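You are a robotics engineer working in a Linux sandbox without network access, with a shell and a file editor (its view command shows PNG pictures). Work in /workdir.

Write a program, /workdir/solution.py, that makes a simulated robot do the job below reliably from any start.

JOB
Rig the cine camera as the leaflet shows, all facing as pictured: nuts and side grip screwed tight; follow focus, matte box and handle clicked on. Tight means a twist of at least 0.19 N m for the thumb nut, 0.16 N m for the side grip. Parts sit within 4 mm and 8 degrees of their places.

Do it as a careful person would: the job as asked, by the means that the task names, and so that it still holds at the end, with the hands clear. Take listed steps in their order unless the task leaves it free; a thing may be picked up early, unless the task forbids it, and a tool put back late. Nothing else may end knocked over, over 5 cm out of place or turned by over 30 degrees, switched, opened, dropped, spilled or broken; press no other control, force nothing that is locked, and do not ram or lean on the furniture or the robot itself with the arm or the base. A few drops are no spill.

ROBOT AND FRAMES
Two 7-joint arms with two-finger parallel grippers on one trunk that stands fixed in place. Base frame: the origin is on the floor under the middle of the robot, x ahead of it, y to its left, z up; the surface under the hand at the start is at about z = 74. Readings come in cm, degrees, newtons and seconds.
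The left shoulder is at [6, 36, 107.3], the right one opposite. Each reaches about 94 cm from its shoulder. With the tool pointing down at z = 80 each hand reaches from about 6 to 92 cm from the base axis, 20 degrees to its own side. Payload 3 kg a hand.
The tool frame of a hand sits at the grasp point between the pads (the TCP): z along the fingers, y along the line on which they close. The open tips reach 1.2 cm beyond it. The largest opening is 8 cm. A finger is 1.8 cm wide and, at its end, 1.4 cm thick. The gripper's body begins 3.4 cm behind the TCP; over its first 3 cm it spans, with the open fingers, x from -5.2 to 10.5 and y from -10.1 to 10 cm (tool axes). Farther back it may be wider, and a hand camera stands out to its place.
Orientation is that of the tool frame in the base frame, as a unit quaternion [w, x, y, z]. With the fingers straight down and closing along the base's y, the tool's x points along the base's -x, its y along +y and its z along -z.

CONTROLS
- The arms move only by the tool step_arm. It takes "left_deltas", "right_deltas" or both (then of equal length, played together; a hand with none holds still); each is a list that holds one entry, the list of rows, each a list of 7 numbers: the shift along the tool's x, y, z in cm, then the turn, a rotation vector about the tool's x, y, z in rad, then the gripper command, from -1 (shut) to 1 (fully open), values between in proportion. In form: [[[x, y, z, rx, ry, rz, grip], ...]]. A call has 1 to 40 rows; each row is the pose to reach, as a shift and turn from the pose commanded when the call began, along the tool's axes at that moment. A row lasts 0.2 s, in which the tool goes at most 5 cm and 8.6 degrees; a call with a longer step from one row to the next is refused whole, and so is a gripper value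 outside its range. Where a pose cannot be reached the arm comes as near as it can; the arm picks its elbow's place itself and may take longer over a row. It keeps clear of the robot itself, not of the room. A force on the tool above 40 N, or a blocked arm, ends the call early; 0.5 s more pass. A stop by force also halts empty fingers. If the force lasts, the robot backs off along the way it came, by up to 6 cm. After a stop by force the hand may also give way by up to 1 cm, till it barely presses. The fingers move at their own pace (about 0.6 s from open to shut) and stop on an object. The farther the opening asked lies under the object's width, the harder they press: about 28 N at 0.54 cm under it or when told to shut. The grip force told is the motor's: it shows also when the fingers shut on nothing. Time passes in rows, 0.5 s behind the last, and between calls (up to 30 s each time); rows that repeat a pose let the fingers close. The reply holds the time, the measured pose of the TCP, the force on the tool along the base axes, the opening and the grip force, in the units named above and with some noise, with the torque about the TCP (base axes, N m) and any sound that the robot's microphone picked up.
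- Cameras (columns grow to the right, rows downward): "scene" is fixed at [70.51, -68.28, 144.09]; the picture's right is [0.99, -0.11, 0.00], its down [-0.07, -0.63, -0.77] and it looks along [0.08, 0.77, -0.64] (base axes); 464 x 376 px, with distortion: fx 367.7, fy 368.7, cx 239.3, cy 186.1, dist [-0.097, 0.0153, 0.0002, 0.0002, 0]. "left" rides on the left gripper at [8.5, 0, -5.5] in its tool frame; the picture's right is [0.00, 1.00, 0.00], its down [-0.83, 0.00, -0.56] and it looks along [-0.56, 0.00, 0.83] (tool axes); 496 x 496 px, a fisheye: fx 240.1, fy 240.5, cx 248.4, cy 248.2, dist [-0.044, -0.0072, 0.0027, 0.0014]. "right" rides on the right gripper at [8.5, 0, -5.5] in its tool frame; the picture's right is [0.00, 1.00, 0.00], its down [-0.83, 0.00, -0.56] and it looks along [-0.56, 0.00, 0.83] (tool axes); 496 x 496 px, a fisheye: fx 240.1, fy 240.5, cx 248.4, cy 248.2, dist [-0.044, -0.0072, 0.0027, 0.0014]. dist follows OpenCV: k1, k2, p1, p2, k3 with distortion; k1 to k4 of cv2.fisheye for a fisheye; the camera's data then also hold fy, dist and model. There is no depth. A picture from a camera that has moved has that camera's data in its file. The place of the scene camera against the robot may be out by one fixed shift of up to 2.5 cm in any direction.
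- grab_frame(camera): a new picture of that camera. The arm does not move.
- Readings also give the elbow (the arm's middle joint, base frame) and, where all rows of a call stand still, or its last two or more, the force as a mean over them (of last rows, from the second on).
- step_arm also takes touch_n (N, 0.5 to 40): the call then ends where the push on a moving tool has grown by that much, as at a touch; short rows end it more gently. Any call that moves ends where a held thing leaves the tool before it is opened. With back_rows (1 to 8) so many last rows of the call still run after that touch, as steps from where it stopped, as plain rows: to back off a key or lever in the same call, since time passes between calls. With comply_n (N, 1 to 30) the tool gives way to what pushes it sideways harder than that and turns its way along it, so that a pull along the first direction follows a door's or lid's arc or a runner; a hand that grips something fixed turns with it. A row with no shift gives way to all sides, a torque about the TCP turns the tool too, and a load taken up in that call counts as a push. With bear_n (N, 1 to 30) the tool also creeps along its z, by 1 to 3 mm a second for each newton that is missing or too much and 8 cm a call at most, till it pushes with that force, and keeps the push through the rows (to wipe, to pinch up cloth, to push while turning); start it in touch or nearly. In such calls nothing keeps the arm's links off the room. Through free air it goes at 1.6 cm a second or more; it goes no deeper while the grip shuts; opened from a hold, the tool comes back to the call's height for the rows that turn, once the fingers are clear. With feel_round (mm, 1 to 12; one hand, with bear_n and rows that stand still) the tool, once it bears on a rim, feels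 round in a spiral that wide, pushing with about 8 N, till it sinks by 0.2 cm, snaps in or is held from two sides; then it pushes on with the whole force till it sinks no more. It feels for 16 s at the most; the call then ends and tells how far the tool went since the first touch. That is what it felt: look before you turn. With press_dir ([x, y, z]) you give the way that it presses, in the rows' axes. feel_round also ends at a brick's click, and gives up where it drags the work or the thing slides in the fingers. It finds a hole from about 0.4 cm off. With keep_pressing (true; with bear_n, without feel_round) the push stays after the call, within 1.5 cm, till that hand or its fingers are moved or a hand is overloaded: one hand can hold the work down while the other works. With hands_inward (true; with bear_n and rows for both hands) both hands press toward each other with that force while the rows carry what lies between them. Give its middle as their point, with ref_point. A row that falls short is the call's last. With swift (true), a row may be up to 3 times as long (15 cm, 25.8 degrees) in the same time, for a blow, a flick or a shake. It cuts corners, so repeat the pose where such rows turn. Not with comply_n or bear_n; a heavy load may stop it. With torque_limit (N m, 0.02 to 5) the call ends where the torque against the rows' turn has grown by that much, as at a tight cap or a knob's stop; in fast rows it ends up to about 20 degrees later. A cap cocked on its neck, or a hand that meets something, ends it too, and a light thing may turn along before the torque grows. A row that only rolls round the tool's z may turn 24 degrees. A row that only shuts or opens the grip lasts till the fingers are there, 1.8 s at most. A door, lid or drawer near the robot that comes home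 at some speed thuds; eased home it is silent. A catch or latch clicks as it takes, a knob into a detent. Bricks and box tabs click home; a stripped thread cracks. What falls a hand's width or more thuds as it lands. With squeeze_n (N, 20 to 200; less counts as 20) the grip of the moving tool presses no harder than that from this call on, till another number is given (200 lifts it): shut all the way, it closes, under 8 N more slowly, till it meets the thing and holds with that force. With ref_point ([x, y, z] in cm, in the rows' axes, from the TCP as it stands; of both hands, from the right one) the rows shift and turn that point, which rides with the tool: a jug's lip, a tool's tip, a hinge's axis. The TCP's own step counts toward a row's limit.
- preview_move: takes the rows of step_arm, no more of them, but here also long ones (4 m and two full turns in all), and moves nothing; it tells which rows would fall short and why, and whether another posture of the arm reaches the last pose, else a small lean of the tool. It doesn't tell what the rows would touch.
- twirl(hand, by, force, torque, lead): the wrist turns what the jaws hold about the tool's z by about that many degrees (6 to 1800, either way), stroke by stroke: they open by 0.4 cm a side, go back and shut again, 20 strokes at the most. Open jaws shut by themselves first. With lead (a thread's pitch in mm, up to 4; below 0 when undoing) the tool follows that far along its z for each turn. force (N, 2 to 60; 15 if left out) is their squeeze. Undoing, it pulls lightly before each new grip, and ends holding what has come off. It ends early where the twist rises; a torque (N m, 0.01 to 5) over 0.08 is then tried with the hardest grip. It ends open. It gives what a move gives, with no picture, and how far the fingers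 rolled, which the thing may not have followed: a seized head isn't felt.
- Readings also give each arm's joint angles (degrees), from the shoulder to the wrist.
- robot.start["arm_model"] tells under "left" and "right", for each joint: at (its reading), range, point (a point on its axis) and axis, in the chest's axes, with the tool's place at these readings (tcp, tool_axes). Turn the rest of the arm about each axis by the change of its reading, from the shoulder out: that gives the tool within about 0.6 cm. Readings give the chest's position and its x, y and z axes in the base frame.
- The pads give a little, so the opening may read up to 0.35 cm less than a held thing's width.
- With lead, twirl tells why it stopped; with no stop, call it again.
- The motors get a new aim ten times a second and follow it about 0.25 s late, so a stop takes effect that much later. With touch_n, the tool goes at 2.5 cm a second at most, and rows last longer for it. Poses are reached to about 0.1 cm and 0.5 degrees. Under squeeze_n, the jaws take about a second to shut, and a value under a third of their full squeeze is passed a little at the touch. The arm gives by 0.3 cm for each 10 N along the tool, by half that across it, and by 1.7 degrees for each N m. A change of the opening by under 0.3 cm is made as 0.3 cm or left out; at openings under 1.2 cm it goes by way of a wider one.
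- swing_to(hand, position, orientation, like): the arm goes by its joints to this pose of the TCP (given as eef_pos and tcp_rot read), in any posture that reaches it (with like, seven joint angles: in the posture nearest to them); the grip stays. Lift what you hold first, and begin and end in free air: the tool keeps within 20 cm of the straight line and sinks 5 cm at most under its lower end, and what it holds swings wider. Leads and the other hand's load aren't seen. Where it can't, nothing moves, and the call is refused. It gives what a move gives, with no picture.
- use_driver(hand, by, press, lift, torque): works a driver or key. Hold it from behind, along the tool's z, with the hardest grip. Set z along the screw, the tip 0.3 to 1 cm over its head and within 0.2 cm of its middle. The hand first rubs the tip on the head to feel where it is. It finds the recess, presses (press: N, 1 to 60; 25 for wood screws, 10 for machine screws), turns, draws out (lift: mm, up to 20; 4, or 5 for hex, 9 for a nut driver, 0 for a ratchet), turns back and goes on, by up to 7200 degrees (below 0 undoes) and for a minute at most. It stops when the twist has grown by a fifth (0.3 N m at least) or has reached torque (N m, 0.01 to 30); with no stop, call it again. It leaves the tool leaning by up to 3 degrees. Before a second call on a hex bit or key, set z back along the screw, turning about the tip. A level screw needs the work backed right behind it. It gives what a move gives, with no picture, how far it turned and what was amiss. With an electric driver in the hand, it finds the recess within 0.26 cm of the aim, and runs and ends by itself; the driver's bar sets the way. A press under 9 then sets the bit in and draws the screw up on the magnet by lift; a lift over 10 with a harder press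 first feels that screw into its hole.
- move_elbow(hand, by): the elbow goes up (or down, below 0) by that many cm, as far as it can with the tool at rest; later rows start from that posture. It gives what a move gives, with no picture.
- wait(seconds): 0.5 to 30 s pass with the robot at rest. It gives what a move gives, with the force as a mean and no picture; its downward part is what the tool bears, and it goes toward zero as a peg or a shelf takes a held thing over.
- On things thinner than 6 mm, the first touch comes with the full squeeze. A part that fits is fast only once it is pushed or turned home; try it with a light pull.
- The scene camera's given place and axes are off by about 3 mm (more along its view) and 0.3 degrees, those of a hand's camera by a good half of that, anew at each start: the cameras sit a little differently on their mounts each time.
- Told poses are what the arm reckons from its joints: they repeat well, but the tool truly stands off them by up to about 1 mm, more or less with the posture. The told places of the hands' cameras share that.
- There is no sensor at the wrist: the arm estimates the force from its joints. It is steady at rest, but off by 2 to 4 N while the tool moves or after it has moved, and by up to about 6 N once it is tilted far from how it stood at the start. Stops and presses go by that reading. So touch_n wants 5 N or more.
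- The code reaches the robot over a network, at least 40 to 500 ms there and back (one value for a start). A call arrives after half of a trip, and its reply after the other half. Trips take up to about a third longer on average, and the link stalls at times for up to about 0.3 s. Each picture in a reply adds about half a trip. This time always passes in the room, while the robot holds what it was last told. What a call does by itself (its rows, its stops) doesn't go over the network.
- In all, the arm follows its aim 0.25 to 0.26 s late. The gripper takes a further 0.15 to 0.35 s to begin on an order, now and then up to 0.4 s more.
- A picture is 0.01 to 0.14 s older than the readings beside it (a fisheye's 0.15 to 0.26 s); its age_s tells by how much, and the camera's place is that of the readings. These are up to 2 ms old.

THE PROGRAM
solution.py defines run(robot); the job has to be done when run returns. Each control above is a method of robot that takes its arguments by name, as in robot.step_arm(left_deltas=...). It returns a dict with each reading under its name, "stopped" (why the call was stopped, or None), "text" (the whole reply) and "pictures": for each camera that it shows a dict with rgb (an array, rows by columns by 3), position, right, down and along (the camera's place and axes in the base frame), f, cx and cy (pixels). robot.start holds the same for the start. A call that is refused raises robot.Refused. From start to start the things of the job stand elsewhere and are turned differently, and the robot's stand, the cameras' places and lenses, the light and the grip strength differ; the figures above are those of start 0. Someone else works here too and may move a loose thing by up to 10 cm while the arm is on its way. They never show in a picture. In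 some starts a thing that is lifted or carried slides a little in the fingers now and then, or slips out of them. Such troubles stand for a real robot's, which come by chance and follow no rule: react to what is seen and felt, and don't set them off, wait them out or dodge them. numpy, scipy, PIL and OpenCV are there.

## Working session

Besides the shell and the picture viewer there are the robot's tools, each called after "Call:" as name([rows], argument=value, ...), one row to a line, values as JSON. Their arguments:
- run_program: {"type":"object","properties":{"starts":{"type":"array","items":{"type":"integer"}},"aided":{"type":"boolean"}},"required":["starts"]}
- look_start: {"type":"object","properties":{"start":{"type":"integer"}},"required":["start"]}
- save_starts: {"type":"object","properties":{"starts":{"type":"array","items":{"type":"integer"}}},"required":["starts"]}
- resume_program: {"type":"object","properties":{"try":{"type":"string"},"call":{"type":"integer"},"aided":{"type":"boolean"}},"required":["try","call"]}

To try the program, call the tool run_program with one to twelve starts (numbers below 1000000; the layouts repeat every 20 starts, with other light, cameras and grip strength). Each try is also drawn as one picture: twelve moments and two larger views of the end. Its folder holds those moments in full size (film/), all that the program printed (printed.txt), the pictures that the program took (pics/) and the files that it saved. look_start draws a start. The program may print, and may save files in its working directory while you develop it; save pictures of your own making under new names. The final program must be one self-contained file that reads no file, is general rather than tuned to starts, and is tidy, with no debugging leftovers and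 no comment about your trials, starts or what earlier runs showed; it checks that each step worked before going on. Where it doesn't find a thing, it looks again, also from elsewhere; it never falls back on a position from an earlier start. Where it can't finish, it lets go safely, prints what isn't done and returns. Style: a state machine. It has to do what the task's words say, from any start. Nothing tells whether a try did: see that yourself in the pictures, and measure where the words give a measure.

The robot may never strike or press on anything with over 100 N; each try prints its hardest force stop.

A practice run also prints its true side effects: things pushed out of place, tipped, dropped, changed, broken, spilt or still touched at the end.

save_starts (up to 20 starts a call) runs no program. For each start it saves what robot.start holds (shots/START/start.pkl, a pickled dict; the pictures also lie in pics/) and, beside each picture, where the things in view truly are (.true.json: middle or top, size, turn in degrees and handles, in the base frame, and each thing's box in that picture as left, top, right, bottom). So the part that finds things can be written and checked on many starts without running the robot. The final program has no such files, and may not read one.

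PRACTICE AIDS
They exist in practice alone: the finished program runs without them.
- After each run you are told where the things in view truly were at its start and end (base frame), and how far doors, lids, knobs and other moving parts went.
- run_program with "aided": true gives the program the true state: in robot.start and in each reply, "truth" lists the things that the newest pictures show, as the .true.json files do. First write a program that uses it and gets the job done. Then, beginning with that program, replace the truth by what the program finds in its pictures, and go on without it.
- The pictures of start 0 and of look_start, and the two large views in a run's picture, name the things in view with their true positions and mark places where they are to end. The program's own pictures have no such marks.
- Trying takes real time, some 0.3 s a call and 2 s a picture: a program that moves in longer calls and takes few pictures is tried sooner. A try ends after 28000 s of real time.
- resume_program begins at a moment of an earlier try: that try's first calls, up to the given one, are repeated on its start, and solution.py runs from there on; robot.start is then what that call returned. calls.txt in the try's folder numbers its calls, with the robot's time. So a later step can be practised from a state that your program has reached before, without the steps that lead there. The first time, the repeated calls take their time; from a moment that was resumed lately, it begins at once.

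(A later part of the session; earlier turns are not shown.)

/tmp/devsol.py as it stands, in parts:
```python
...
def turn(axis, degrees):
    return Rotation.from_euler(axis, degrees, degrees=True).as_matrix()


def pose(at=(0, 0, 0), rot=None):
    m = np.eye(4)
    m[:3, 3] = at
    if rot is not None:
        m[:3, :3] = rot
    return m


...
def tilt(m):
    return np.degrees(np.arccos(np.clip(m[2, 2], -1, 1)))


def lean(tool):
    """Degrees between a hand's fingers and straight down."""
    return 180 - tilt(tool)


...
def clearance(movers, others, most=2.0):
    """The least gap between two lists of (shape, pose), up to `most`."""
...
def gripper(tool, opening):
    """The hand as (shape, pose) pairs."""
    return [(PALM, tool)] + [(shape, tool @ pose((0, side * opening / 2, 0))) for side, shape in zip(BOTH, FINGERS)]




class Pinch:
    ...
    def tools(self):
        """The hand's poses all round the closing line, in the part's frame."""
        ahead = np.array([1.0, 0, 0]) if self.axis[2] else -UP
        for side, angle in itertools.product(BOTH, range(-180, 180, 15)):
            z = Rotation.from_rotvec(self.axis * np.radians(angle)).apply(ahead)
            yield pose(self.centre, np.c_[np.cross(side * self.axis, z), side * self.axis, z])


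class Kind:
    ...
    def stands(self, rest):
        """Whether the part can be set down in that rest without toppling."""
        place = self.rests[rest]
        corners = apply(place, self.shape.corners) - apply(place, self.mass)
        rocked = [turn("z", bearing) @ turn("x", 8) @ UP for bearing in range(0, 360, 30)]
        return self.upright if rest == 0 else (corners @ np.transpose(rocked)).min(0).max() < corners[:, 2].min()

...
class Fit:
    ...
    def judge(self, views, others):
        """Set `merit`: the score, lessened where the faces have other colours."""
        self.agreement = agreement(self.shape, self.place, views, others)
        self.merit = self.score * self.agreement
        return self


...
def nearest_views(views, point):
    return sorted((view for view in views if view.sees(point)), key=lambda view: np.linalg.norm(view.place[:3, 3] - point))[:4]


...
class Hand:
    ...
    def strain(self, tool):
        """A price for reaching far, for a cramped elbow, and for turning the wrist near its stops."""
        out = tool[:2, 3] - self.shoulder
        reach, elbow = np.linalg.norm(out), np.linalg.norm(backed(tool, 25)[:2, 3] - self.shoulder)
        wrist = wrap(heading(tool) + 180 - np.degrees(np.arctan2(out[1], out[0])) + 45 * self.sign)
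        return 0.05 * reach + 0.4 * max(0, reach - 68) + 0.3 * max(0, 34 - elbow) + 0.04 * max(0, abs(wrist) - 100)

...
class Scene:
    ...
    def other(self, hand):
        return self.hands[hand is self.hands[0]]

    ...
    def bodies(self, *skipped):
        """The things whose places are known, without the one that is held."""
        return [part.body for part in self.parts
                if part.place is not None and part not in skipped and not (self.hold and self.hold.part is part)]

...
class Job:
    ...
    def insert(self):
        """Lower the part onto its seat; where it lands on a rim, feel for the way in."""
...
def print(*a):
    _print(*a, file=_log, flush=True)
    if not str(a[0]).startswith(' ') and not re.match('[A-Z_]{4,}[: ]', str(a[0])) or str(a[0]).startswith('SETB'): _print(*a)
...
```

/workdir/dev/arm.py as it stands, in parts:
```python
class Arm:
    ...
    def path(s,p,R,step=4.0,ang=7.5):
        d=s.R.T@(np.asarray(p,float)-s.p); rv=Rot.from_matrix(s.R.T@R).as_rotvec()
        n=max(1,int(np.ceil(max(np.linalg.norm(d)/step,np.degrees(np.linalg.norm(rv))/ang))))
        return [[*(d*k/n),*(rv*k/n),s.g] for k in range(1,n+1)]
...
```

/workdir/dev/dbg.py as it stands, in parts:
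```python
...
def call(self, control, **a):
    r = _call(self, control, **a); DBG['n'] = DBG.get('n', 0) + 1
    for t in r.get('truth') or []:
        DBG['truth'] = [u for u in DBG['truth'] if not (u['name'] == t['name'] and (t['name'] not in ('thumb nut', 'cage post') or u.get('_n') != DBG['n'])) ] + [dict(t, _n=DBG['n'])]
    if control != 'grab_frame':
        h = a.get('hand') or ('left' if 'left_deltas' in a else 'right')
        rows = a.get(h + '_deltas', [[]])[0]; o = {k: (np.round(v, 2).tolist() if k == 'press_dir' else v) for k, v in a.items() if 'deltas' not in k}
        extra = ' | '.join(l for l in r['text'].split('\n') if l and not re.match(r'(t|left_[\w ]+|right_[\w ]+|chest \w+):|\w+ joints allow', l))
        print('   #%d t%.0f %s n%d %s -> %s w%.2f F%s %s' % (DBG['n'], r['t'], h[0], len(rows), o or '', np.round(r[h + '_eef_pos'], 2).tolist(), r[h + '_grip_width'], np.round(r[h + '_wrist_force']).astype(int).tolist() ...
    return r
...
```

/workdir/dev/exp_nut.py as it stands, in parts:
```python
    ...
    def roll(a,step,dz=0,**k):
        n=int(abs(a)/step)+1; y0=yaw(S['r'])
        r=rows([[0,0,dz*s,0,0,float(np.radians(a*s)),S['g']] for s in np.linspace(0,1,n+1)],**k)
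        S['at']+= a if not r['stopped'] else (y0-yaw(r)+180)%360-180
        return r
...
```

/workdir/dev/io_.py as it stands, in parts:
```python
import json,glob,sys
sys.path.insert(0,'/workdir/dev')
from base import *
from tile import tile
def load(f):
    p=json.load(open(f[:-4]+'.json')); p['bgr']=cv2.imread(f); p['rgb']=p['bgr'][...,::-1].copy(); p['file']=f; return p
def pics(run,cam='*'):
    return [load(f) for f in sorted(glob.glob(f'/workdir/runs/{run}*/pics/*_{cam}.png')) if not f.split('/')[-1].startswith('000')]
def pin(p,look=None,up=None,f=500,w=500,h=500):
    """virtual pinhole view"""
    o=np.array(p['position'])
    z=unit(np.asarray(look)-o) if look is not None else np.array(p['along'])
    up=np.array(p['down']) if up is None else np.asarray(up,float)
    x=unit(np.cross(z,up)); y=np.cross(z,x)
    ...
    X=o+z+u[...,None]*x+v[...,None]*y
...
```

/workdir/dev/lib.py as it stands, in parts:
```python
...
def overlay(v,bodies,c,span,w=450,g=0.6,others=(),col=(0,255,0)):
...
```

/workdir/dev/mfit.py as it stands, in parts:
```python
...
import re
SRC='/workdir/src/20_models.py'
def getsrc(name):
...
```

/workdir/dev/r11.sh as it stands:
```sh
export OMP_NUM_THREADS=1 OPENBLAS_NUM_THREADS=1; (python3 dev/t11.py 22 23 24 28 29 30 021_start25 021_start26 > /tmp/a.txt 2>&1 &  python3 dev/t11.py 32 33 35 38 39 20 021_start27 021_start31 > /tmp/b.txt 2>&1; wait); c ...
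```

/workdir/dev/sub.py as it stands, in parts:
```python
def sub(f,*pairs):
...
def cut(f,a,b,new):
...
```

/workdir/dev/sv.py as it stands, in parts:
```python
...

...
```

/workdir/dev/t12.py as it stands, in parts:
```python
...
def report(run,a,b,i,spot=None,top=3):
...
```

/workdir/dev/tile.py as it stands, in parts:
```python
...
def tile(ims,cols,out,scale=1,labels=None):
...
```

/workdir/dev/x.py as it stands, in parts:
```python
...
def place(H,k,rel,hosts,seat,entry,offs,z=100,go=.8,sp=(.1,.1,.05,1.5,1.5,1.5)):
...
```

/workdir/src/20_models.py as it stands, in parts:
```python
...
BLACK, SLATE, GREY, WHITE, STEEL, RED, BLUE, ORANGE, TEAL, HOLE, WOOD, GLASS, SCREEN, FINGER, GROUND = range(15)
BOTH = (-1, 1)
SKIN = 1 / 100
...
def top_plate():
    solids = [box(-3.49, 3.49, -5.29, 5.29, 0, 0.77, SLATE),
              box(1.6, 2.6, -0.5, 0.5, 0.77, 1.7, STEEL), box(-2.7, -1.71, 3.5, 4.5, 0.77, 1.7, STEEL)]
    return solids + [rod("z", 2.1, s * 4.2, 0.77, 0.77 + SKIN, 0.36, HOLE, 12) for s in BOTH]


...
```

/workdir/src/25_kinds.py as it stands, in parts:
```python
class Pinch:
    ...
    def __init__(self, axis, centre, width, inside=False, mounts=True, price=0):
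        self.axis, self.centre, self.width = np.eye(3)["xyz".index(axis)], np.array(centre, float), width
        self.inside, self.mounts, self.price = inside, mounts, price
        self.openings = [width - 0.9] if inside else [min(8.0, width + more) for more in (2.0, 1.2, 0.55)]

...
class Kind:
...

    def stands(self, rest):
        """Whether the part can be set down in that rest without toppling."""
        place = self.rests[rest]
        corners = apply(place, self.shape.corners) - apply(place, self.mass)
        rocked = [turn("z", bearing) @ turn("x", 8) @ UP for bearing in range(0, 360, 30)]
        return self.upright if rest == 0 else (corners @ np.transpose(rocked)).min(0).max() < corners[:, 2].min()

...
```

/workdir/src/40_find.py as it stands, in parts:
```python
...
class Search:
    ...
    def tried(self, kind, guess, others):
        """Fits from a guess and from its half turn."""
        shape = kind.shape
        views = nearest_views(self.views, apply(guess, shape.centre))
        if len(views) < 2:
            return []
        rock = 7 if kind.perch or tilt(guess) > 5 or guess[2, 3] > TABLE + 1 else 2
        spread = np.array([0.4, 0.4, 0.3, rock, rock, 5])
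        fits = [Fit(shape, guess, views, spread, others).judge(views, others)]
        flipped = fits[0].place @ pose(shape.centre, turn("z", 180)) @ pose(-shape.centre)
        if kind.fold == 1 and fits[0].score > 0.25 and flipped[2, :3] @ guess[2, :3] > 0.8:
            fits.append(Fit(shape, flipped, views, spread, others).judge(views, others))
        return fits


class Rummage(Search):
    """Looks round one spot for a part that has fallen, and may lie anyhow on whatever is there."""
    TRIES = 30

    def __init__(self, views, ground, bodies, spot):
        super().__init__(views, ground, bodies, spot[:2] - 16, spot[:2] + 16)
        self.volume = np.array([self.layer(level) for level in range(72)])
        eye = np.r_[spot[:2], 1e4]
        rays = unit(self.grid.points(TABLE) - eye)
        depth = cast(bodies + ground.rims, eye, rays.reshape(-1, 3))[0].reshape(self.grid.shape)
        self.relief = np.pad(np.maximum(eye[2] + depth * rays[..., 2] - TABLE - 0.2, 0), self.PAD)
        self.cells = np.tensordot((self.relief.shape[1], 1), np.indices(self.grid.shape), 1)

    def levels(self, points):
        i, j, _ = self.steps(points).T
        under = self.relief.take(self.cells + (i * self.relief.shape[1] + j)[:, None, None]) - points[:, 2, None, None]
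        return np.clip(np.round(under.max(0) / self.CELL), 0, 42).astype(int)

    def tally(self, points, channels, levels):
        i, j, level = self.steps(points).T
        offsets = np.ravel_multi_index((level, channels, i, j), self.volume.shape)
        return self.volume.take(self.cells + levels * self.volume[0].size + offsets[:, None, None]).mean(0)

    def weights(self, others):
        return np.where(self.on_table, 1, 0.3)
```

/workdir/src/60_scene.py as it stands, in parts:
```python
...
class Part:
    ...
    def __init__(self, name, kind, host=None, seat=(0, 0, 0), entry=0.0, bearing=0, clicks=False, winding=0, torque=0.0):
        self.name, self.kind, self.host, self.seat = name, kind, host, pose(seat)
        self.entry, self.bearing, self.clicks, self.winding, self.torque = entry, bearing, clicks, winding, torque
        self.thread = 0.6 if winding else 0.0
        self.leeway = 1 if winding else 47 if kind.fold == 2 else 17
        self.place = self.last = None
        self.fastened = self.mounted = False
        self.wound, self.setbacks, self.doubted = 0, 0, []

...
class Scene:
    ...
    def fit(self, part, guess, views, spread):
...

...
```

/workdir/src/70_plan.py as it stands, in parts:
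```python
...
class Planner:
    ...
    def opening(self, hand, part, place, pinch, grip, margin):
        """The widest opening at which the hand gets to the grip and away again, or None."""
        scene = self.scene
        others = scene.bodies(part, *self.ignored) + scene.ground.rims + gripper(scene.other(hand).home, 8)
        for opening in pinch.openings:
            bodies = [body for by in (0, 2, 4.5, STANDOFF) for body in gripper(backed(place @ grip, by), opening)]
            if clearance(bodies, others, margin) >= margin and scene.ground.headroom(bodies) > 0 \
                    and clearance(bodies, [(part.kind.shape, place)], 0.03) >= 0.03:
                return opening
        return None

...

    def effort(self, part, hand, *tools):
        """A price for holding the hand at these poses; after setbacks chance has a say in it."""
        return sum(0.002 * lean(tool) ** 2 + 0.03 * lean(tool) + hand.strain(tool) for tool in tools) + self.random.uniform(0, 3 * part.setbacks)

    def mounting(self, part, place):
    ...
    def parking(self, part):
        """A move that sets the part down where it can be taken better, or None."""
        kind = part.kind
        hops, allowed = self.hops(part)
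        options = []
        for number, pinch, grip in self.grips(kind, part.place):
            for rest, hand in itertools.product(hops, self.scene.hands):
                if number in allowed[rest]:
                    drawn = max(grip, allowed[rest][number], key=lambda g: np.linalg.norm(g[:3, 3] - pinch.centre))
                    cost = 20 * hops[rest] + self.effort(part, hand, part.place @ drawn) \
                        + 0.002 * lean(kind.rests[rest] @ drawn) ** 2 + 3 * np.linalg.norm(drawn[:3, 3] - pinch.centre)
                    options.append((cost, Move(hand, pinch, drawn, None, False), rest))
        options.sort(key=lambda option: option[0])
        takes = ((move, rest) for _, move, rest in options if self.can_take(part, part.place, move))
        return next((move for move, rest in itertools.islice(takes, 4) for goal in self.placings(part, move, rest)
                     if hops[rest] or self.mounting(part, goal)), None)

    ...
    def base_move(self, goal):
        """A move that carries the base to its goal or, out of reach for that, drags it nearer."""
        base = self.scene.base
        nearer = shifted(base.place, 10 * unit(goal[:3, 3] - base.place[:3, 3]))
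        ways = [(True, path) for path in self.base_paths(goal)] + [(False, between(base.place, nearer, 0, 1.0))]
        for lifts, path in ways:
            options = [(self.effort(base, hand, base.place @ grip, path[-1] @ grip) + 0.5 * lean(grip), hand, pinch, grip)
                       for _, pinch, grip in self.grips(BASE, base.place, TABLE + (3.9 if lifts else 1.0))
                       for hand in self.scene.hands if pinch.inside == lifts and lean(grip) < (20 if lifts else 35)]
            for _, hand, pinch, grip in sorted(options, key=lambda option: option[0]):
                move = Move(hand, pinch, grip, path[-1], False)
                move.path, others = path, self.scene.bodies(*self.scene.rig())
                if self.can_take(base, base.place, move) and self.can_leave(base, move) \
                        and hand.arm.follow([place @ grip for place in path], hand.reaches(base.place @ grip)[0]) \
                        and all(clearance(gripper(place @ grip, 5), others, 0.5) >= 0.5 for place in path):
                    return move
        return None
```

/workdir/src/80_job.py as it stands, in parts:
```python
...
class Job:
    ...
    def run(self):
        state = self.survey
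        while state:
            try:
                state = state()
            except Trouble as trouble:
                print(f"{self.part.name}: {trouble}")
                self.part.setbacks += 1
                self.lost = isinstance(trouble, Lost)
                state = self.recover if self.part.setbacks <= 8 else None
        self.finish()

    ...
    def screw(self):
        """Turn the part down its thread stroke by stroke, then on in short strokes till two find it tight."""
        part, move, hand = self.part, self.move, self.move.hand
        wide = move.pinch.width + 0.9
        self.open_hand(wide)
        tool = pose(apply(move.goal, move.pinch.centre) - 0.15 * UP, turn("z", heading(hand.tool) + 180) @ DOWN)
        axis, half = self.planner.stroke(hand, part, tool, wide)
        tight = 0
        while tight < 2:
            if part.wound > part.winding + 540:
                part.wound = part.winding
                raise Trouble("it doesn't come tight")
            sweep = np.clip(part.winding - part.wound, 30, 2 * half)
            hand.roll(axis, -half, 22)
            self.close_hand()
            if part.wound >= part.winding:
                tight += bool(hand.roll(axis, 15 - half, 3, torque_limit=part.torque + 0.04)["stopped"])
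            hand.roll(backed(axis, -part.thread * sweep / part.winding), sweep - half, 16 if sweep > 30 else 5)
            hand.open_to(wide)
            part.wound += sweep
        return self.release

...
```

Call:
resume_program(try="023_start21", call=294, aided=true)

```text
start 21: the program ran to its end; ended at 1041 s after 246 calls; force stops 0; side effects: none; picture: runs/025_start21/film.png
truly, at the start (base frame, cm): rod base middle [53.7, -9.6, 80.5], turned -28.0 degrees; cine camera middle [65.0, 16.1, 77.9], turned -91.0 degrees; orange filter frame middle [49.6, 24.5, 79.6], turned -91.0 degrees; teal filter frame middle [49.7, 29.0, 79.6], turned -91.0 degrees; brick battery middle [53.5, 12.2, 78.0], turned -91.0 degrees; top plate middle [51.3, -49.7, 76.0], turned -169.0 degrees; cage post middle [57.5, -29.2, 78.0], turned -92.0 degrees; cage post middle [57.4, -34.2, 78.0], turned -92.0 degrees; camera microphone middle [62.8, -35.9, 76.4], turned -92.0 degrees; field monitor middle [65.0, -45.4, 78.0], turned -92.0 degrees; follow focus middle [50.5, 18.0, 77.0], turned -91.0 degrees; matte box middle [63.2, 28.7, 79.7], turned -91.0 degrees; thumb nut middle [47.5, -28.9, 75.1], turned 88.0 degrees; thumb nut middle [47.4, -34.4, 75.1], turned 88.0 degrees; side grip middle [52.5, -31.5, 78.8], turned 88.0 degrees; top handle middle [68.5, -31.6, 77.4], turned -92.0 degrees
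truly, at the end (base frame, cm): rod base middle [51.6, -7.4, 80.5], turned -90.0 degrees; cine camera middle [53.5, -7.0, 81.5], turned -90.0 degrees; orange filter frame middle [53.6, 3.4, 83.8], turned -90.0 degrees; teal filter frame middle [53.5, 1.6, 83.8], turned -90.0 degrees; brick battery middle [53.5, 12.2, 78.0], turned -91.0 degrees; top plate middle [53.4, -10.1, 86.1], turned -90.0 degrees; cage post middle [49.2, -12.1, 81.6], turned -92.0 degrees; cage post middle [57.6, -12.2, 81.6], turned -65.0 degrees; camera microphone middle [62.8, -35.9, 76.4], turned -92.0 degrees; field monitor middle [65.0, -45.4, 78.0], turned -92.0 degrees; follow focus middle [51.9, -2.5, 78.6], turned -90.0 degrees; matte box middle [53.5, 3.3, 81.3], turned -90.0 degrees; thumb nut middle [49.2, -12.1, 86.7], turned 41.0 degrees; thumb nut middle [47.4, -34.4, 75.1], turned 88.0 degrees; side grip middle [45.8, -18.1, 79.4], turned 88.0 degrees; top handle middle [68.5, -31.6, 77.4], turned -92.0 degrees
```

```bash
cd /workdir; cat runs/025_start21/log.txt | cut -c1-700
```

```text
start (87.0, 87.3) taken
free 160 [(0.08, None), (0.12, None), (0.16, None)] (-75.0, 87.3) yaw 149.1
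free 320 [(0.2, 6), (0.23, None), (0.08, None)] (125.0, 87.3) yaw 148.7
free 480 [(0.12, None), (0.16, 6), (0.2, 5)] (-35.0, 87.2) yaw 148.9
free 640 [(0.23, None), (0.08, 5), (0.12, None)] (165.0, 87.2) yaw 148.9
free 800 [(0.16, None), (0.2, 7), (0.23, None)] (6.0, 87.1) yaw 149.2
free 960 [(0.08, None), (0.12, 7), (0.16, None)] (-154.0, 87.1) yaw 149.4
free 1120 [(0.2, None), (0.23, None), (0.08, 3)] (45.0, 87.0) yaw 149.1
free 1280 [(0.12, 6), (0.16, None), (0.2, None)] (-115.0, 87.0) yaw 148.9
free 1440 [(0.23, None), (0.08, 6), (0.12, None)] (86.0, 86.9) yaw 149.1
free 1600 [(0.16, None), (0.2, None), (0.23, None)] (-75.0, 86.9) yaw 149.1
free 1760 [(0.08, 4), (0.12, 5), (0.16, 6)] (125.0, 86.9) yaw 149.1
free 1920 [(0.2, None), (0.23, None), (0.08, None)] (-35.0, 86.8) yaw 148.9
free 2080 [(0.12, 4), (0.16, 7), (0.2, None)] (165.0, 86.8) yaw 148.7
free 2120 [] (125.0, 86.8) yaw -91.1
nudge 2130 yaw -61.2 (115.0, 86.7) (115.0, 86.7) T 0.11 0.10 open 0.11
nudge 2140 yaw -71.3 (105.0, 86.7) (105.0, 86.7) T 0.01 -0.01 open -0.03
nudge 2150 yaw -81.1 (95.0, 86.7) (95.0, 86.7) T 0.13 0.14 open 0.14
nudge 2160 yaw -90.8 (85.0, 86.7) (85.0, 86.7) T 0.06 0.03 open 0.01
nudge 2170 yaw -100.9 (75.0, 86.7) (75.0, 86.7) T 0.25 0.21 open 0.10
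nudge 2180 yaw -110.8 (65.0, 86.7) (65.0, 86.7) T 0.11 -0.03 open -0.10
nudge 2190 yaw -120.9 (60.0, 86.7) (60.0, 86.7) T 0.30 0.14 open 0.15
nudge 2200 yaw -131.1 (59.0, 86.7) (60.0, 86.7) T -0.02 -0.05 open -0.03
nudge 2210 yaw -140.5 (56.0, 86.7) (56.0, 86.7) T 0.30 0.11 open -0.02
nudge 2240 yaw -171.1 (47.0, 86.7) (47.0, 86.7) T 0.26 0.24 open 0.19
nudge 2270 yaw 159.3 (46.0, 86.7) (46.0, 86.7) T 0.10 -0.03 open 0.00
nudge 2300 yaw -81.1 (46.0, 86.7) (46.0, 86.7) T 0.04 -0.07 open -0.03
tight 0.23 4 (47.0, 86.7) -0.28
tight 0.3 6 (47.0, 86.7) -0.08
tight 0.36 5 (47.0, 86.7) -0.05
tight 0.42 7 (47.0, 86.7) 0.09
tight 0.5 None (46.0, 86.7) 0.35
tight 0.6 7 (46.0, 86.7) 0.24
tight 0.23 7 (46.0, 86.7) 0.0
tight 0.3 6 (46.0, 86.7) -0.12
tight 0.36 7 (46.0, 86.7) -0.13
tight 0.42 None (45.0, 86.7) 0.33
tight 0.5 None (45.0, 86.7) 0.22
tight 0.6 None (45.0, 86.7) 0.41
tight 0.23 7 (44.0, 86.7) -0.09
tight 0.3 7 (45.0, 86.7) -0.07
tight 0.36 None (44.0, 86.7) 0.24
tight 0.42 7 (44.0, 86.7) 0.08
tight 0.5 None (44.0, 86.7) 0.28
tight 0.6 None (44.0, 86.7) 0.32
fast (43.0, 86.7) 0.3
slow (42.0, 86.7) 0.29
twirl 0.2 (42.0, 86.7) yaw -63.7 ['fingers rolled: 2.0', 'strokes: 2', 'stopped: the twist at the wrist rose to the torque asked for']
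twirl 0.25 (41.0, 86.7) yaw -103.8 ['fingers rolled: 40.0', 'strokes: 1']
twirl 0.35 (41.0, 86.7) yaw -143.9 ['fingers rolled: 40.0', 'strokes: 1']
[{'name': 'thumb nut', 'centre': [49.2, -12.1, 86.7], 'size': [2.5, 2.5, 1.5], 'yaw': 41.0, 'tilt': 0, 'foot_top_z': [86.0, 87.5]}, {'name': 'thumb nut', 'centre': [47.4, -34.4, 75.1], 'size': [2.5, 2.5, 1.5], 'yaw': 88.0, 'tilt': 0, 'foot_top_z': [74.4, 75.9]}]
```

```bash
cd /workdir; cp /tmp/devsol.py solution.py; cat dev/rv.py; cat dev/sub.py; cat dev/lib.py; export OMP_NUM_THREADS=1 OPENBLAS_NUM_THREADS=1; python3 - <<'EOF'
import sys; sys.path.insert(0,'dev')
from lib import *
for name,k in [(n,v) for n,v in globals().items() if isinstance(v,Kind)]:
    out=[]
    for pi,p in enumerate(k.pinches):
        ok=[]
        for t in list(p.tools())[:24]:
            w=p.width+(-0.3 if p.inside else 0.3)
            c=clearance(gripper(t,w),[(k.shape,np.eye(4))],0.2); o=clearance(gripper(t,p.openings[-1]),[(k.shape,np.eye(4))],0.2)
            ok.append('#' if c>=0.0 and o>=0.03 else 'x' if o>=0.03 else '.')
        out.append('p%d %s'%(pi,''.join(ok)))
    print(name,len(k.rests),[i for i in range(len(k.rests)) if k.stands(i)],' '.join(out))
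EOF
```

```text
from lib import *
import glob
def rdir(r): return glob.glob(f'/workdir/runs/{r}')[0] if '_' in r else glob.glob(f'/workdir/runs/*_start{r}')[-1]
def rdir(r): return sorted(glob.glob(f'/workdir/runs/{r}' if '_' in r else f'/workdir/runs/*_start{r}'))[-1]
def load(r,k):
    d=pickle.load(open(f'{rdir(r)}/view{k:03d}.pkl','rb')); v=View.__new__(View)
    v.rgb=d['rgb'].astype(np.float32)
    for a in('place','tool','focal','middle','dist','white'): setattr(v,a,d[a])
    v.hands=[b for t,o in d['hands'] for b in gripper(t,o)]; P=leaflet()
    for p,T,m in zip(P,d['parts'],d['mounted']): p.place,p.mounted=T,m
    v.held=None; v.bodies=list(v.hands)
    if d['hold']:
        i,T,side=d['hold']; P[i].place=d['hands'][side=='right'][0]@T; v.held=P[i]; v.bodies.append(P[i].body)
    v.parts=P; v.truth=d['truth']; v.d=d; return v
def raw(v,g=.7): return views.gam(v.rgb[...,::-1].astype(np.uint8),g)
if __name__=='__main__':
    ims=[]; span=float(sys.argv[1]); dots=int(sys.argv[2])
    for a in sys.argv[3:]:
        r,ks=a.split(':')
        for k in ks.split(','):
            v=load(r,int(k)); c=apply(v.tool,(0,0,2.5 if v.held else 7))
            if span==0: ims.append(raw(v)); continue
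            ims.append(overlay(v,[p.body for p in v.parts if p.place is not None and np.linalg.norm(p.place[:3,3]-c)<25]*bool(dots),c,span,520,others=v.hands))
    tile(ims,3,'v/a.png')
def sub(f,*pairs):
    f='/workdir/src/'+f if '/' not in f else f
    s=open(f).read()
    for a,b in zip(pairs[::2],pairs[1::2]):
        assert s.count(a)==1,(f,a,s.count(a)); s=s.replace(a,b)
    open(f,'w').write(s)
def cut(f,a,b,new):
    f='/workdir/src/'+f if '/' not in f else f
    s=open(f).read(); assert s.count(a)==1,(a,s.count(a)); i=s.index(a); j=s.index(b,i) if b else len(s)
    open(f,'w').write(s[:i]+new+s[j:])
import glob,json,sys,pickle,time
sys.path.insert(0,'/workdir/dev')
import io_, views
from tile import tile
for _f in sorted(glob.glob('/workdir/src/*.py')):
    exec(compile(open(_f).read(),_f,'exec'))
def overlay(v,bodies,c,span,w=450,g=0.6,others=(),col=(0,255,0)):
    p=dict(position=v.place[:3,3],right=v.place[:3,0],down=v.place[:3,1],along=v.place[:3,2],f=v.focal[0],fy=v.focal[1],cx=v.middle[0],cy=v.middle[1],dist=v.dist,model='fisheye',bgr=np.clip(v.rgb[...,::-1],0,255).astype(np.uint8))
    im,q=views.vcam(p,c,span,w); im=views.gam(im,g)
    for i,(s,T) in enumerate(bodies):
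        o=Outline(v,s,T,[b for j,b in enumerate(bodies) if j!=i]+list(others),most=1500)
        for u in io_.project(q,apply(T,o.points)):
            if np.abs(u).max()<2000: cv2.circle(im,(int(u[0]*8),int(u[1]*8)),6,col,-1,cv2.LINE_AA,3)
    return im
exec(open('/workdir/dev/truth.py').read())
def truth_of(i):
    th=[]
    for c in ['scene','left','right']:
        for t in json.load(open(f'/workdir/shots/{i}/pics/000_{c}.true.json'))['things']:
            t.pop('box',None)
            if t not in th: th.append(t)
    return true_poses(th)
SH=dict(base=rod_base(),focus=follow_focus(),camera=cine_camera(),matte=matte_box(),orange=filter_frame(ORANGE),teal=filter_frame(TEAL),battery=battery(),plate=top_plate(),post=cage_post(),nut=thumb_nut(),grip=side_grip(),mic=microphone(),handle=top_handle(),monitor=field_monitor())
SH={k:Shape(v) for k,v in SH.items()}
BASE 1 [0] p0 ............#........... p1 ...........###...##..... p2 ....xxxxxxx###.......... p3 ....xxxxxxx###..........
FOCUS 6 [0, 1, 2, 3, 4] p0 ###......#####.........# p1 .....###############.... p2 ........................ p3 ####.....#######.......# p4 ##........####x..x#x..x# p5 #...........#...........
GRIP 3 [0, 1, 2] p0 .....################... p1 ....#################...
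POST 3 [0, 1, 2] p0 ....##################..
CAMERA 6 [0, 1, 2, 3, 4, 5] p0 ..........#####......... p1 ..........######........ p2 ........................ p3 ...............#######.. p4 #####.................## p5 .....#####.............. p6 ................#####...
MATTE 7 [0, 1, 2, 3, 4, 5, 6] p0 ..........x###x......... p1 .........x#####x........
TEAL_FILTER 5 [1, 2] p0 ....#################...
ORANGE_FILTER 5 [1, 2] p0 ....#################...
PLATE 6 [0, 1, 2, 3] p0 ###......########.....## p1 ............#....#...... p2 ###.......############## p3 ###############.......##
NUT 3 [0, 1, 2] p0 ######################## p1 ########################
MIC 9 [0, 1, 2, 5, 6, 7, 8] p0 ####.....############### p1 ######################## p2 ##########.....#########
BATTERY 4 [0, 1, 2, 3] p0 .....################... p1 .....###############.... p2 #########........####### p3 ########.........#######
HANDLE 7 [1, 2, 3, 4, 5] p0 ...#......############.. p1 #....###.........###.... p2 ....######.....######...
MONITOR 8 [0, 1, 2, 3, 4, 5, 6, 7] p0 ..........#####......... p1 ........................ p2 ###############.......## p3 ###.......##############
```

```bash
cd /workdir; export OMP_NUM_THREADS=1 OPENBLAS_NUM_THREADS=1; python3 - <<'EOF'
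import sys; sys.path.insert(0,'dev')
from sub import *
sub('70_plan.py','''        others = scene.bodies(part, *self.ignored) + scene.ground.rims + gripper(scene.other(hand).home, 8)
''','''        if clearance(gripper(place @ grip, pinch.nearly_shut), [(part.kind.shape, place)], 0.01) < 0:
            return None
        others = scene.bodies(part, *self.ignored) + scene.ground.rims + gripper(scene.other(hand).home, 8)
''')
sub('25_kinds.py','''        self.openings = [''','''        self.nearly_shut = width - 0.4 if inside else width + 0.3
        self.openings = [''')
EOF
cat > dev/t13.py <<'EOF'
from t12 import *
sc,vs,p,best,tr=report('021_start27',64,71,9,top=6)
ims=[]
near=nearest_views(vs,np.array(tr[0]['centre']))
true=pose(rot=turn('z',tr[0]['yaw'])); true[:3,3]=np.array(tr[0]['centre'])-true[:3,:3]@TRUE_CENTRE['plate']
f=sc.fit(p,true,near,(.3,.3,.3,3,3,3)); print('true fit',f.score,f.agreement,f.place[:3,3],tilt(f.place), 'best',best.place[:3,3])
for v in near[:3]:
    ims.append(overlay(v,[(p.kind.shape,f.place)],np.array(tr[0]['centre']),22,450,others=sc.bodies()))
for v in near[:3]:
    ims.append(overlay(v,[(p.kind.shape,best.place)],np.array(tr[0]['centre']),22,450,others=sc.bodies()))
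tile(ims,3,'v/a.png')
EOF
python3 dev/t13.py
```

```text
021_start27 top plate truth [([55.3, -15.2, 80.3], -90.0, 0)]
  stage 0 1s #0 0.16*0.47=0.08 e9.1 t1
  stage 1 3s #18 0.42*0.88=0.37 e60.0 t6 | #6 0.38*0.89=0.34 e57.3 t9 | #11 0.41*0.82=0.34 e54.1 t21 | #12 0.38*0.86=0.33 e57.4 t18 | #5 0.38*0.88=0.33 e57.6 t16 | #15 0.41*0.81=0.33 e55.5 t6
  stage 2 6s #1 0.61*0.84=0.51 e48.3 t179 | #0 0.60*0.84=0.51 e48.3 t179 | #8 0.42*0.85=0.35 e46.4 t99 | #10 0.46*0.76=0.35 e49.8 t117 | #5 0.42*0.80=0.34 e54.1 t95 | #7 0.36*0.80=0.29 e52.3 t96
  stage 3 16s #4 0.69*0.97=0.67 e1.0 t179 | #9 0.68*0.97=0.67 e1.0 t180 | #5 0.68*0.97=0.67 e1.1 t180 | #3 0.68*0.97=0.67 e1.1 t180 | #1 0.68*0.97=0.67 e1.1 t180 | #7 0.68*0.97=0.67 e1.1 t180
true fit 0.6676161546362054 0.9526932022115858 [ 55.18869381 -15.26698462  79.40542284] 0.2446701746398836 best [ 55.20119976 -15.27284578  80.17242239]
```

View /workdir/v/a.png

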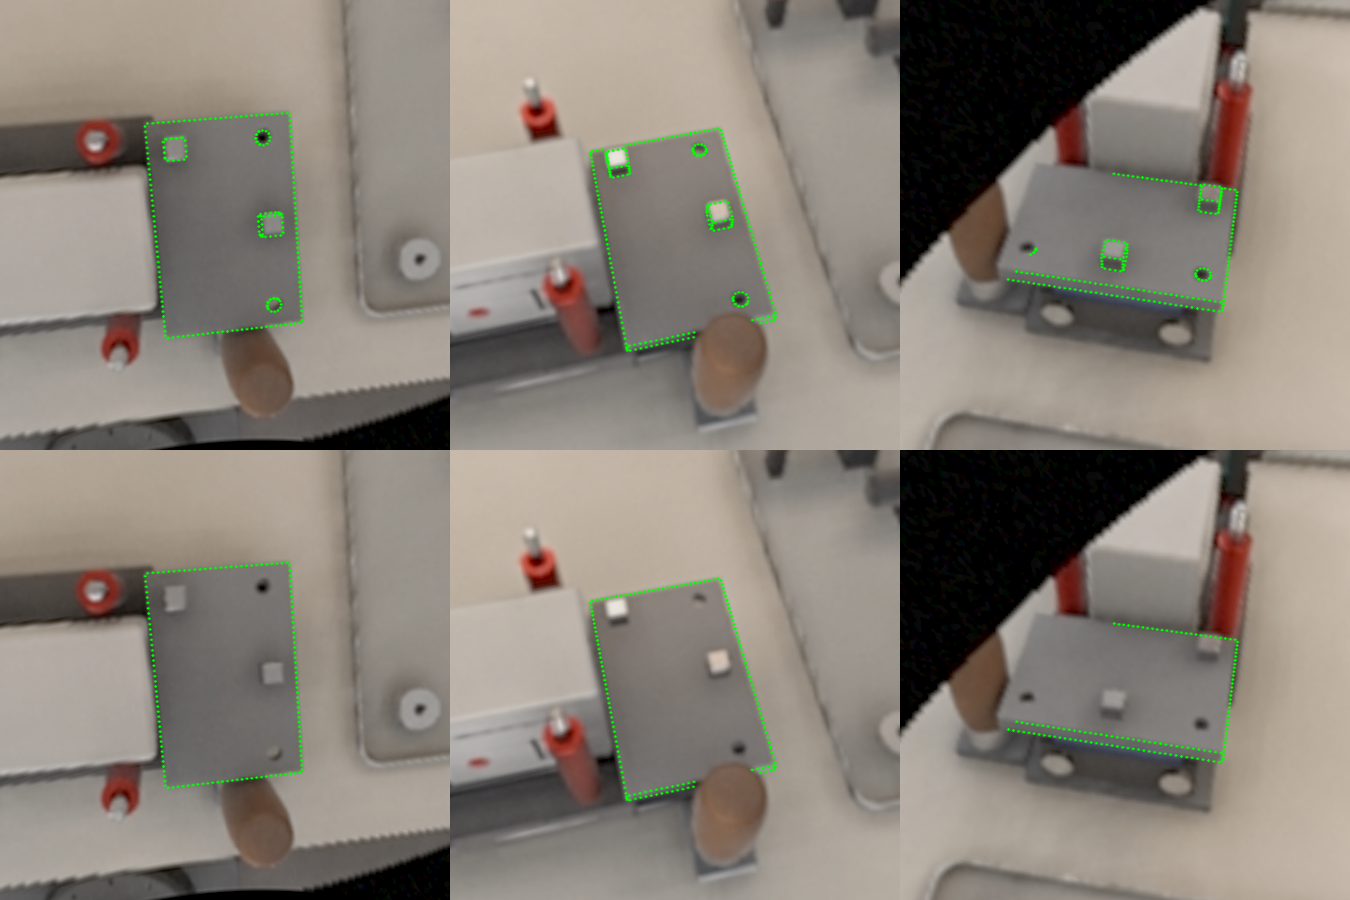

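```bash
cd /workdir; export OMP_NUM_THREADS=1 OPENBLAS_NUM_THREADS=1; python3 - <<'EOF'
import sys; sys.path.insert(0,'dev')
from sub import *
sub('20_models.py','''    return solids + [rod("z", 2.1, s * 4.2, 0.77, 0.77 + SKIN, 0.36, HOLE, 12) for s in BOTH]''',
'''    return solids + [rod("z", 2.1, s * 4.2, -SKIN, 0.77 + SKIN, 0.36, HOLE, 12) for s in BOTH]''')
cut('40_find.py','        fits = [Fit(shape, guess, views, spread, others).judge(views, others)]','class Rummage','''        fit = Fit(shape, guess, views, spread, others)
        turned = [Fit(shape, place, views, spread, others) for place in kind.lookalikes(fit.place) if fit.score > 0.25]
        return [each.judge(views, others) for each in [fit] + turned]


''')
sub('40_find.py','"""Fits from a guess and from its half turn."""','"""Fits from a guess and from its half turns."""')
sub('25_kinds.py','''    def stands(self, rest):''','''    def lookalikes(self, place):
        """Half turns of a part that might pass for it: back to front, or right way up."""
        if place[2, 2] < -0.8:
            return [place @ pose(self.mass, turn(axis, 180)) @ pose(-self.mass) for axis in "xy"[:1 + (self.fold == 1)]]
        centre = self.shape.centre
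        return [place @ pose(centre, turn("z", 180)) @ pose(-centre)] if self.fold == 1 and place[2, 2] > 0.9 else []

    def stands(self, rest):''')
sub('60_scene.py','self.wound, self.setbacks, self.doubted = 0, 0, []','self.wound, self.setbacks, self.doubted, self.blamed = 0, 0, [], []')
sub('70_plan.py','''    def effort(self, part, hand, *tools):
        """A price for holding the hand at these poses; after setbacks chance has a say in it."""
        return sum(0.002 * lean(tool) ** 2 + 0.03 * lean(tool) + hand.strain(tool) for tool in tools) + self.random.uniform(0, 3 * part.setbacks)
''','''    def effort(self, part, pinch, hand, *tools):
        """A price for that pinch with the hand at these poses; after setbacks chance has a say in it."""
        return sum(0.002 * lean(tool) ** 2 + 0.03 * lean(tool) + hand.strain(tool) for tool in tools) \\
            + pinch.price + 5 * part.blamed.count(pinch) + self.random.uniform(0, 3 * part.setbacks)
''','''self.effort(part, hand, place @ grip, seat @ grip) + 0.2 * lean(grip) + 0.04 * watch \\
                        + pinch.price + abs''','''self.effort(part, pinch, hand, place @ grip, seat @ grip) + 0.2 * lean(grip) + 0.04 * watch \\
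                        + abs''','self.effort(part, hand, part.place @ drawn)','self.effort(part, pinch, hand, part.place @ drawn)',
'self.effort(base, hand, base.place','self.effort(base, pinch, hand, base.place')
sub('80_job.py','''                self.part.setbacks += 1
''','''                self.part.setbacks += 1
                if state == self.grasp:
                    self.part.blamed.append(self.move.pinch)
''')
sub('80_job.py','''            sweep = np.clip(part.winding - part.wound, 30, 2 * half)
''','''            sweep = np.clip(part.winding - part.wound, 45, 2 * half)
''','''                tight += bool(hand.roll(axis, 15 - half, 3, torque_limit=part.torque + 0.04)["stopped"])
''','''                stopped = hand.roll(axis, 18 - half, 3, torque_limit=part.torque + 0.04)["stopped"]
                tight = tight + 1 if stopped else 0
''','16 if sweep > 30 else 5','16 if sweep > 45 else 7','till two find it tight','till two in a row find it tight')
sub('/workdir/dev/dbg.py',"'Tz%.2f yaw%.0f ' % (r[h + '_ft_torque'][2],","'G%.0f Tz%.2f yaw%.0f ' % (r[h + '_gripper_force'], r[h + '_ft_torque'][2],")
EOF
python3 dev/t12.py 021_start27 64 71 9; cat dev/r11.sh; cat dev/mock.py
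```

```text
021_start27 top plate truth [([55.3, -15.2, 80.3], -90.0, 0)]
  stage 0 1s #0 0.16*0.48=0.08 e9.1 t1
  stage 1 3s #11 0.42*0.87=0.36 e56.7 t8 | #10 0.40*0.86=0.34 e56.5 t6 | #13 0.42*0.81=0.34 e54.6 t4
  stage 2 6s #2 0.44*0.92=0.41 e47.6 t120 | #6 0.43*0.89=0.38 e41.4 t110 | #8 0.43*0.88=0.38 e50.3 t96
  stage 3 19s #27 0.68*0.95=0.65 e0.1 t0 | #24 0.68*0.95=0.65 e0.1 t0 | #1 0.68*0.95=0.65 e0.1 t0
export OMP_NUM_THREADS=1 OPENBLAS_NUM_THREADS=1; (python3 dev/t11.py 22 23 24 28 29 30 021_start25 021_start26 > /tmp/a.txt 2>&1 &  python3 dev/t11.py 32 33 35 38 39 20 021_start27 021_start31 > /tmp/b.txt 2>&1; wait); cat /tmp/a.txt /tmp/b.txt
from sv import *
import os
class Mock:
    class Refused(Exception): pass
    def __init__(s,start):
        s.start=start; s.r={k:v for k,v in start.items() if k!='pictures'}; lk=FakeLink(start); s.H={h:Hand(lk,h) for h in('left','right')}; s.aim={h:s.H[h].tool for h in s.H}; s.j={h:s.H[h].joints for h in s.H}; s.t=0
        s.r.update(stopped=None,text='heard: snap\nrose to the torque')
    def step_arm(s,left_deltas=None,right_deltas=None,**o):
        h='left' if left_deltas else 'right'; rows=(left_deltas or right_deltas)[0]; assert 1<=len(rows)<=40
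        a=s.aim[h]; prev=a; s.t+=.8+.2*len(rows)
        for r in rows:
            T=a@pose(r[:3],Rotation.from_rotvec(r[3:6]).as_matrix()); d,g=gap_between(prev,T); assert d<=5 and g<=8.6 or d<1e-6 and g<24,(d,g); prev=T
            j=s.H[h].arm.solve(T,s.j[h]); assert j is not None and s.H[h].arm.slack(j)>0,('ik',np.round(T[:3,3]),j); s.j[h]=j
        s.r['stopped']='torque' if 'torque_limit' in o else None; s.aim[h]=T; q=Rotation.from_matrix(T[:3,:3]).as_quat(); w=(r[6]+1)*4; m=s.job.move
        if m and m.hand.side==h and (w==0 or w==8 and m.pinch.inside): w=m.pinch.width
        s.r=dict(s.r); s.r.update({h+'_eef_pos':T[:3,3],h+'_tcp_rot':[q[3],*q[:3]],h+'_joint angles':np.degrees(s.j[h]),h+'_grip_width':w}); return s.r
    def twirl(s,**o): return s.r
def test(n,verbose):
    L=pickle.load(open(f'runs/018_start{n}/log.pkl','rb')); rb=Mock(L[0][1]); job=Job(rb); rb.job=job; sc=job.scene; cache=f'dev/stock{n}.pkl'
    if not os.path.exists(cache):
        vs,th=survey(n); sc.take_stock(vs); pickle.dump(([p.place for p in sc.parts],sc.ground.__dict__|{'grid':0,'rims':[T for _,T in sc.ground.rims]}),open(cache,'wb'))
    pl,g=pickle.load(open(cache,'rb')); sc.ground=Ground.__new__(Ground); sc.ground.__dict__.update(g); sc.ground.grid=Grid((20,-80),(115,80),.7); sc.ground.rims=[(TRAY_RIM,T) for T in g['rims']]
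    for p,T in zip(sc.parts,pl): p.place=T
    if 'HOOK' in globals(): HOOK(job)
    sc.look=lambda h:None; sc.refit_rig=sc.refit_loose=sc.refit_held=lambda *a:True; sc.take_stock=sc.check_rig=lambda v:None
    class F: merit=1
    def fit(part,guess,*a): f=F(); f.place=guess; return f
    sc.fit=fit; plan=job.plan; out=[]
    def plan2():
        t0=time.time(); r=plan(); m=job.move; p=job.part
        if m:
            B=sc.base.place; s='%s %s p%d %s lean %.0f/%.0f op %.1f/%.1f goal %s %.0f cam %.0f (%.1fs)'%(p.name,m.hand.side[0],p.kind.pinches.index(m.pinch),'mount' if m.mounts else 'MOVE',lean(p.place@m.grip),lean(m.goal@m.grip),m.opening,m.parting,np.round(m.goal[:3,3]),heading(m.goal),heading(inverse(B)@m.goal@m.grip),time.time()-t0)
            if m.path: s+=' from %s %.0f n%d inside %s'%(np.round(p.place[:2,3]),heading(p.place),len(m.path),m.pinch.inside)
            if verbose or not m.mounts or m.pinch.price or lean(p.place@m.grip)>3 or abs(wrap(heading(inverse(B)@m.goal@m.grip)-p.bearing))>20: print('  ',s,flush=True)
        return r
    job.plan=plan2; t0=time.time(); print('start',n); job.run(); print('   sim %.0f cpu %.0f'%(rb.t,time.time()-t0))
if __name__=='__main__':
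    for a in sys.argv[1:]: test(int(a),len(sys.argv)==2)
```

```bash
cd /workdir; export OMP_NUM_THREADS=1 OPENBLAS_NUM_THREADS=1; (python3 dev/mock.py 20 22 23 24 28 29 > /tmp/a.txt 2>&1 & python3 dev/mock.py 30 32 33 35 38 39 > /tmp/b.txt 2>&1; wait); cat /tmp/a.txt /tmp/b.txt | cut -c1-150 | grep -v "rod base\|rigged" | head -120
```

```text
start 20
   follow focus l p1 MOVE lean 15/15 op 7.2/7.2 goal [74. 60. 74.] -90 cam 170 (0.3s)
   battery l p0 mount lean 0/0 op 7.4/7.4 goal [65. -3. 78.] -80 cam -180 (0.5s)
   sim 934 cpu 7
start 22
   follow focus l p1 MOVE lean 15/15 op 7.2/7.2 goal [53. 53. 74.] -90 cam 180 (0.3s)
   battery l p0 mount lean 0/0 op 7.4/7.4 goal [ 54. -12.  78.] 90 cam 180 (0.5s)
   sim 912 cpu 6
start 23
   follow focus l p1 MOVE lean 15/15 op 7.2/7.2 goal [57. 43. 74.] -90 cam 180 (0.3s)
   top plate r p1 mount lean 17/0 op 3.0/3.0 goal [ 56. -10.  85.] -90 cam 90 (0.0s)
   battery l p0 mount lean 0/0 op 7.4/7.4 goal [ 56. -18.  78.] -90 cam -180 (0.7s)
   sim 917 cpu 6
start 24
   follow focus l p1 MOVE lean 15/15 op 7.2/7.2 goal [53. 50. 74.] -90 cam 180 (0.3s)
   top plate r p1 mount lean 1/0 op 3.0/3.0 goal [58. -1. 85.] -90 cam 90 (0.1s)
   battery l p0 mount lean 0/0 op 7.4/7.4 goal [58. -9. 78.] 90 cam 180 (0.7s)
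   sim 914 cpu 7
start 28
   follow focus l p1 MOVE lean 0/0 op 7.2/7.2 goal [53. 64. 74.] -90 cam -0 (0.3s)
   follow focus l p0 mount lean 0/0 op 3.8/2.3 goal [53. 15. 76.] -90 cam -90 (0.1s)
   matte box l p0 MOVE lean 0/0 op 3.0/3.0 goal [55. 64. 74.] -90 cam 180 (1.1s)
   top plate r p1 mount lean 10/0 op 3.0/3.0 goal [53.  8. 85.] -90 cam -90 (0.1s)
   battery l p0 mount lean 0/0 op 7.4/7.4 goal [53. -0. 78.] -90 cam -180 (0.6s)
   sim 943 cpu 8
start 29
   follow focus l p2 MOVE lean 41/60 op 7.2/7.2 goal [51. 48. 74.] 0 cam -90 (0.2s)
   top plate r p1 mount lean 1/0 op 3.0/3.0 goal [ 54. -10.  85.] -90 cam -90 (0.1s)
   battery l p0 mount lean 0/0 op 7.4/7.4 goal [ 54. -18.  78.] 90 cam 180 (0.7s)
   sim 916 cpu 7
start 30
   follow focus l p1 MOVE lean 15/15 op 7.2/7.2 goal [64. 60. 74.] -90 cam 170 (0.3s)
   follow focus l p0 mount lean 0/0 op 3.8/2.3 goal [63. 15. 76.] -80 cam -90 (0.1s)
   battery l p0 mount lean 0/0 op 7.4/7.4 goal [65. -0. 78.] -80 cam 180 (0.5s)
   top handle r p0 mount lean 15/15 op 4.1/4.1 goal [64.  6. 86.] -80 cam 180 (0.1s)
   sim 912 cpu 6
start 32
   follow focus l p1 MOVE lean 15/15 op 7.2/7.2 goal [57. 46. 74.] -90 cam 180 (0.3s)
   matte box l p1 MOVE lean 61/13 op 3.0/3.0 goal [65. 42. 74.] -90 cam -0 (0.1s)
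   matte box l p0 mount lean 43/0 op 3.0/3.0 goal [61.  8. 76.] -90 cam -180 (0.0s)
   top plate r p0 mount lean 10/0 op 8.0/8.0 goal [61. -6. 85.] -90 cam -90 (0.1s)
   battery l p0 mount lean 0/0 op 7.4/7.4 goal [ 61. -14.  78.] -90 cam -180 (0.7s)
   sim 950 cpu 7
start 33
   follow focus l p1 MOVE lean 15/15 op 7.2/7.2 goal [64. 46. 74.] -90 cam 180 (0.3s)
   top plate r p0 mount lean 9/0 op 8.0/8.0 goal [56. -7. 85.] -90 cam -90 (0.1s)
   battery l p0 mount lean 0/0 op 7.4/7.4 goal [ 56. -15.  78.] -90 cam -180 (0.5s)
   sim 910 cpu 6
start 35
   follow focus l p1 MOVE lean 15/15 op 7.2/7.2 goal [64. 53. 74.] -90 cam 180 (0.3s)
   matte box l p0 MOVE lean 0/0 op 3.0/3.0 goal [65. 53. 74.] -90 cam 180 (1.0s)
   top plate r p1 mount lean 0/0 op 3.0/3.0 goal [61. -1. 85.] -90 cam -90 (0.1s)
   thumb nut r p0 MOVE lean 15/15 op 3.0/4.5 goal [ 55. -48.  74.] 0 cam -30 (0.5s)
   battery l p0 mount lean 0/0 op 7.4/7.4 goal [61. -9. 78.] -90 cam 180 (0.7s)
   sim 977 cpu 8
start 38
follow focus: no hand can take it as it lies
follow focus: it isn't to be seen
follow focus: it isn't to be seen
follow focus: it isn't to be seen
follow focus: it isn't to be seen
follow focus: it isn't to be seen
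follow focus: it isn't to be seen
follow focus: it isn't to be seen
follow focus: it isn't to be seen
Not done: follow focus, side grip, cage post, cage post, cine camera, matte box, teal filter, orange filter, top plate, thumb nut, thumb nut, micropho
   sim 488 cpu 7
start 39
   follow focus l p1 MOVE lean 15/15 op 7.2/7.2 goal [53. 53. 74.] -90 cam -180 (0.3s)
   top plate r p1 mount lean 2/0 op 3.0/3.0 goal [54. -2. 85.] -90 cam -90 (0.1s)
   battery l p0 mount lean 0/0 op 7.4/7.4 goal [ 54. -10.  78.] 90 cam 180 (0.6s)
   sim 912 cpu 7
```

```bash
cd /workdir; export OMP_NUM_THREADS=1 OPENBLAS_NUM_THREADS=1; python3 dev/rv.py 30 0 38:0,1,10 38:11,19,12
```

```text
(no output)
```

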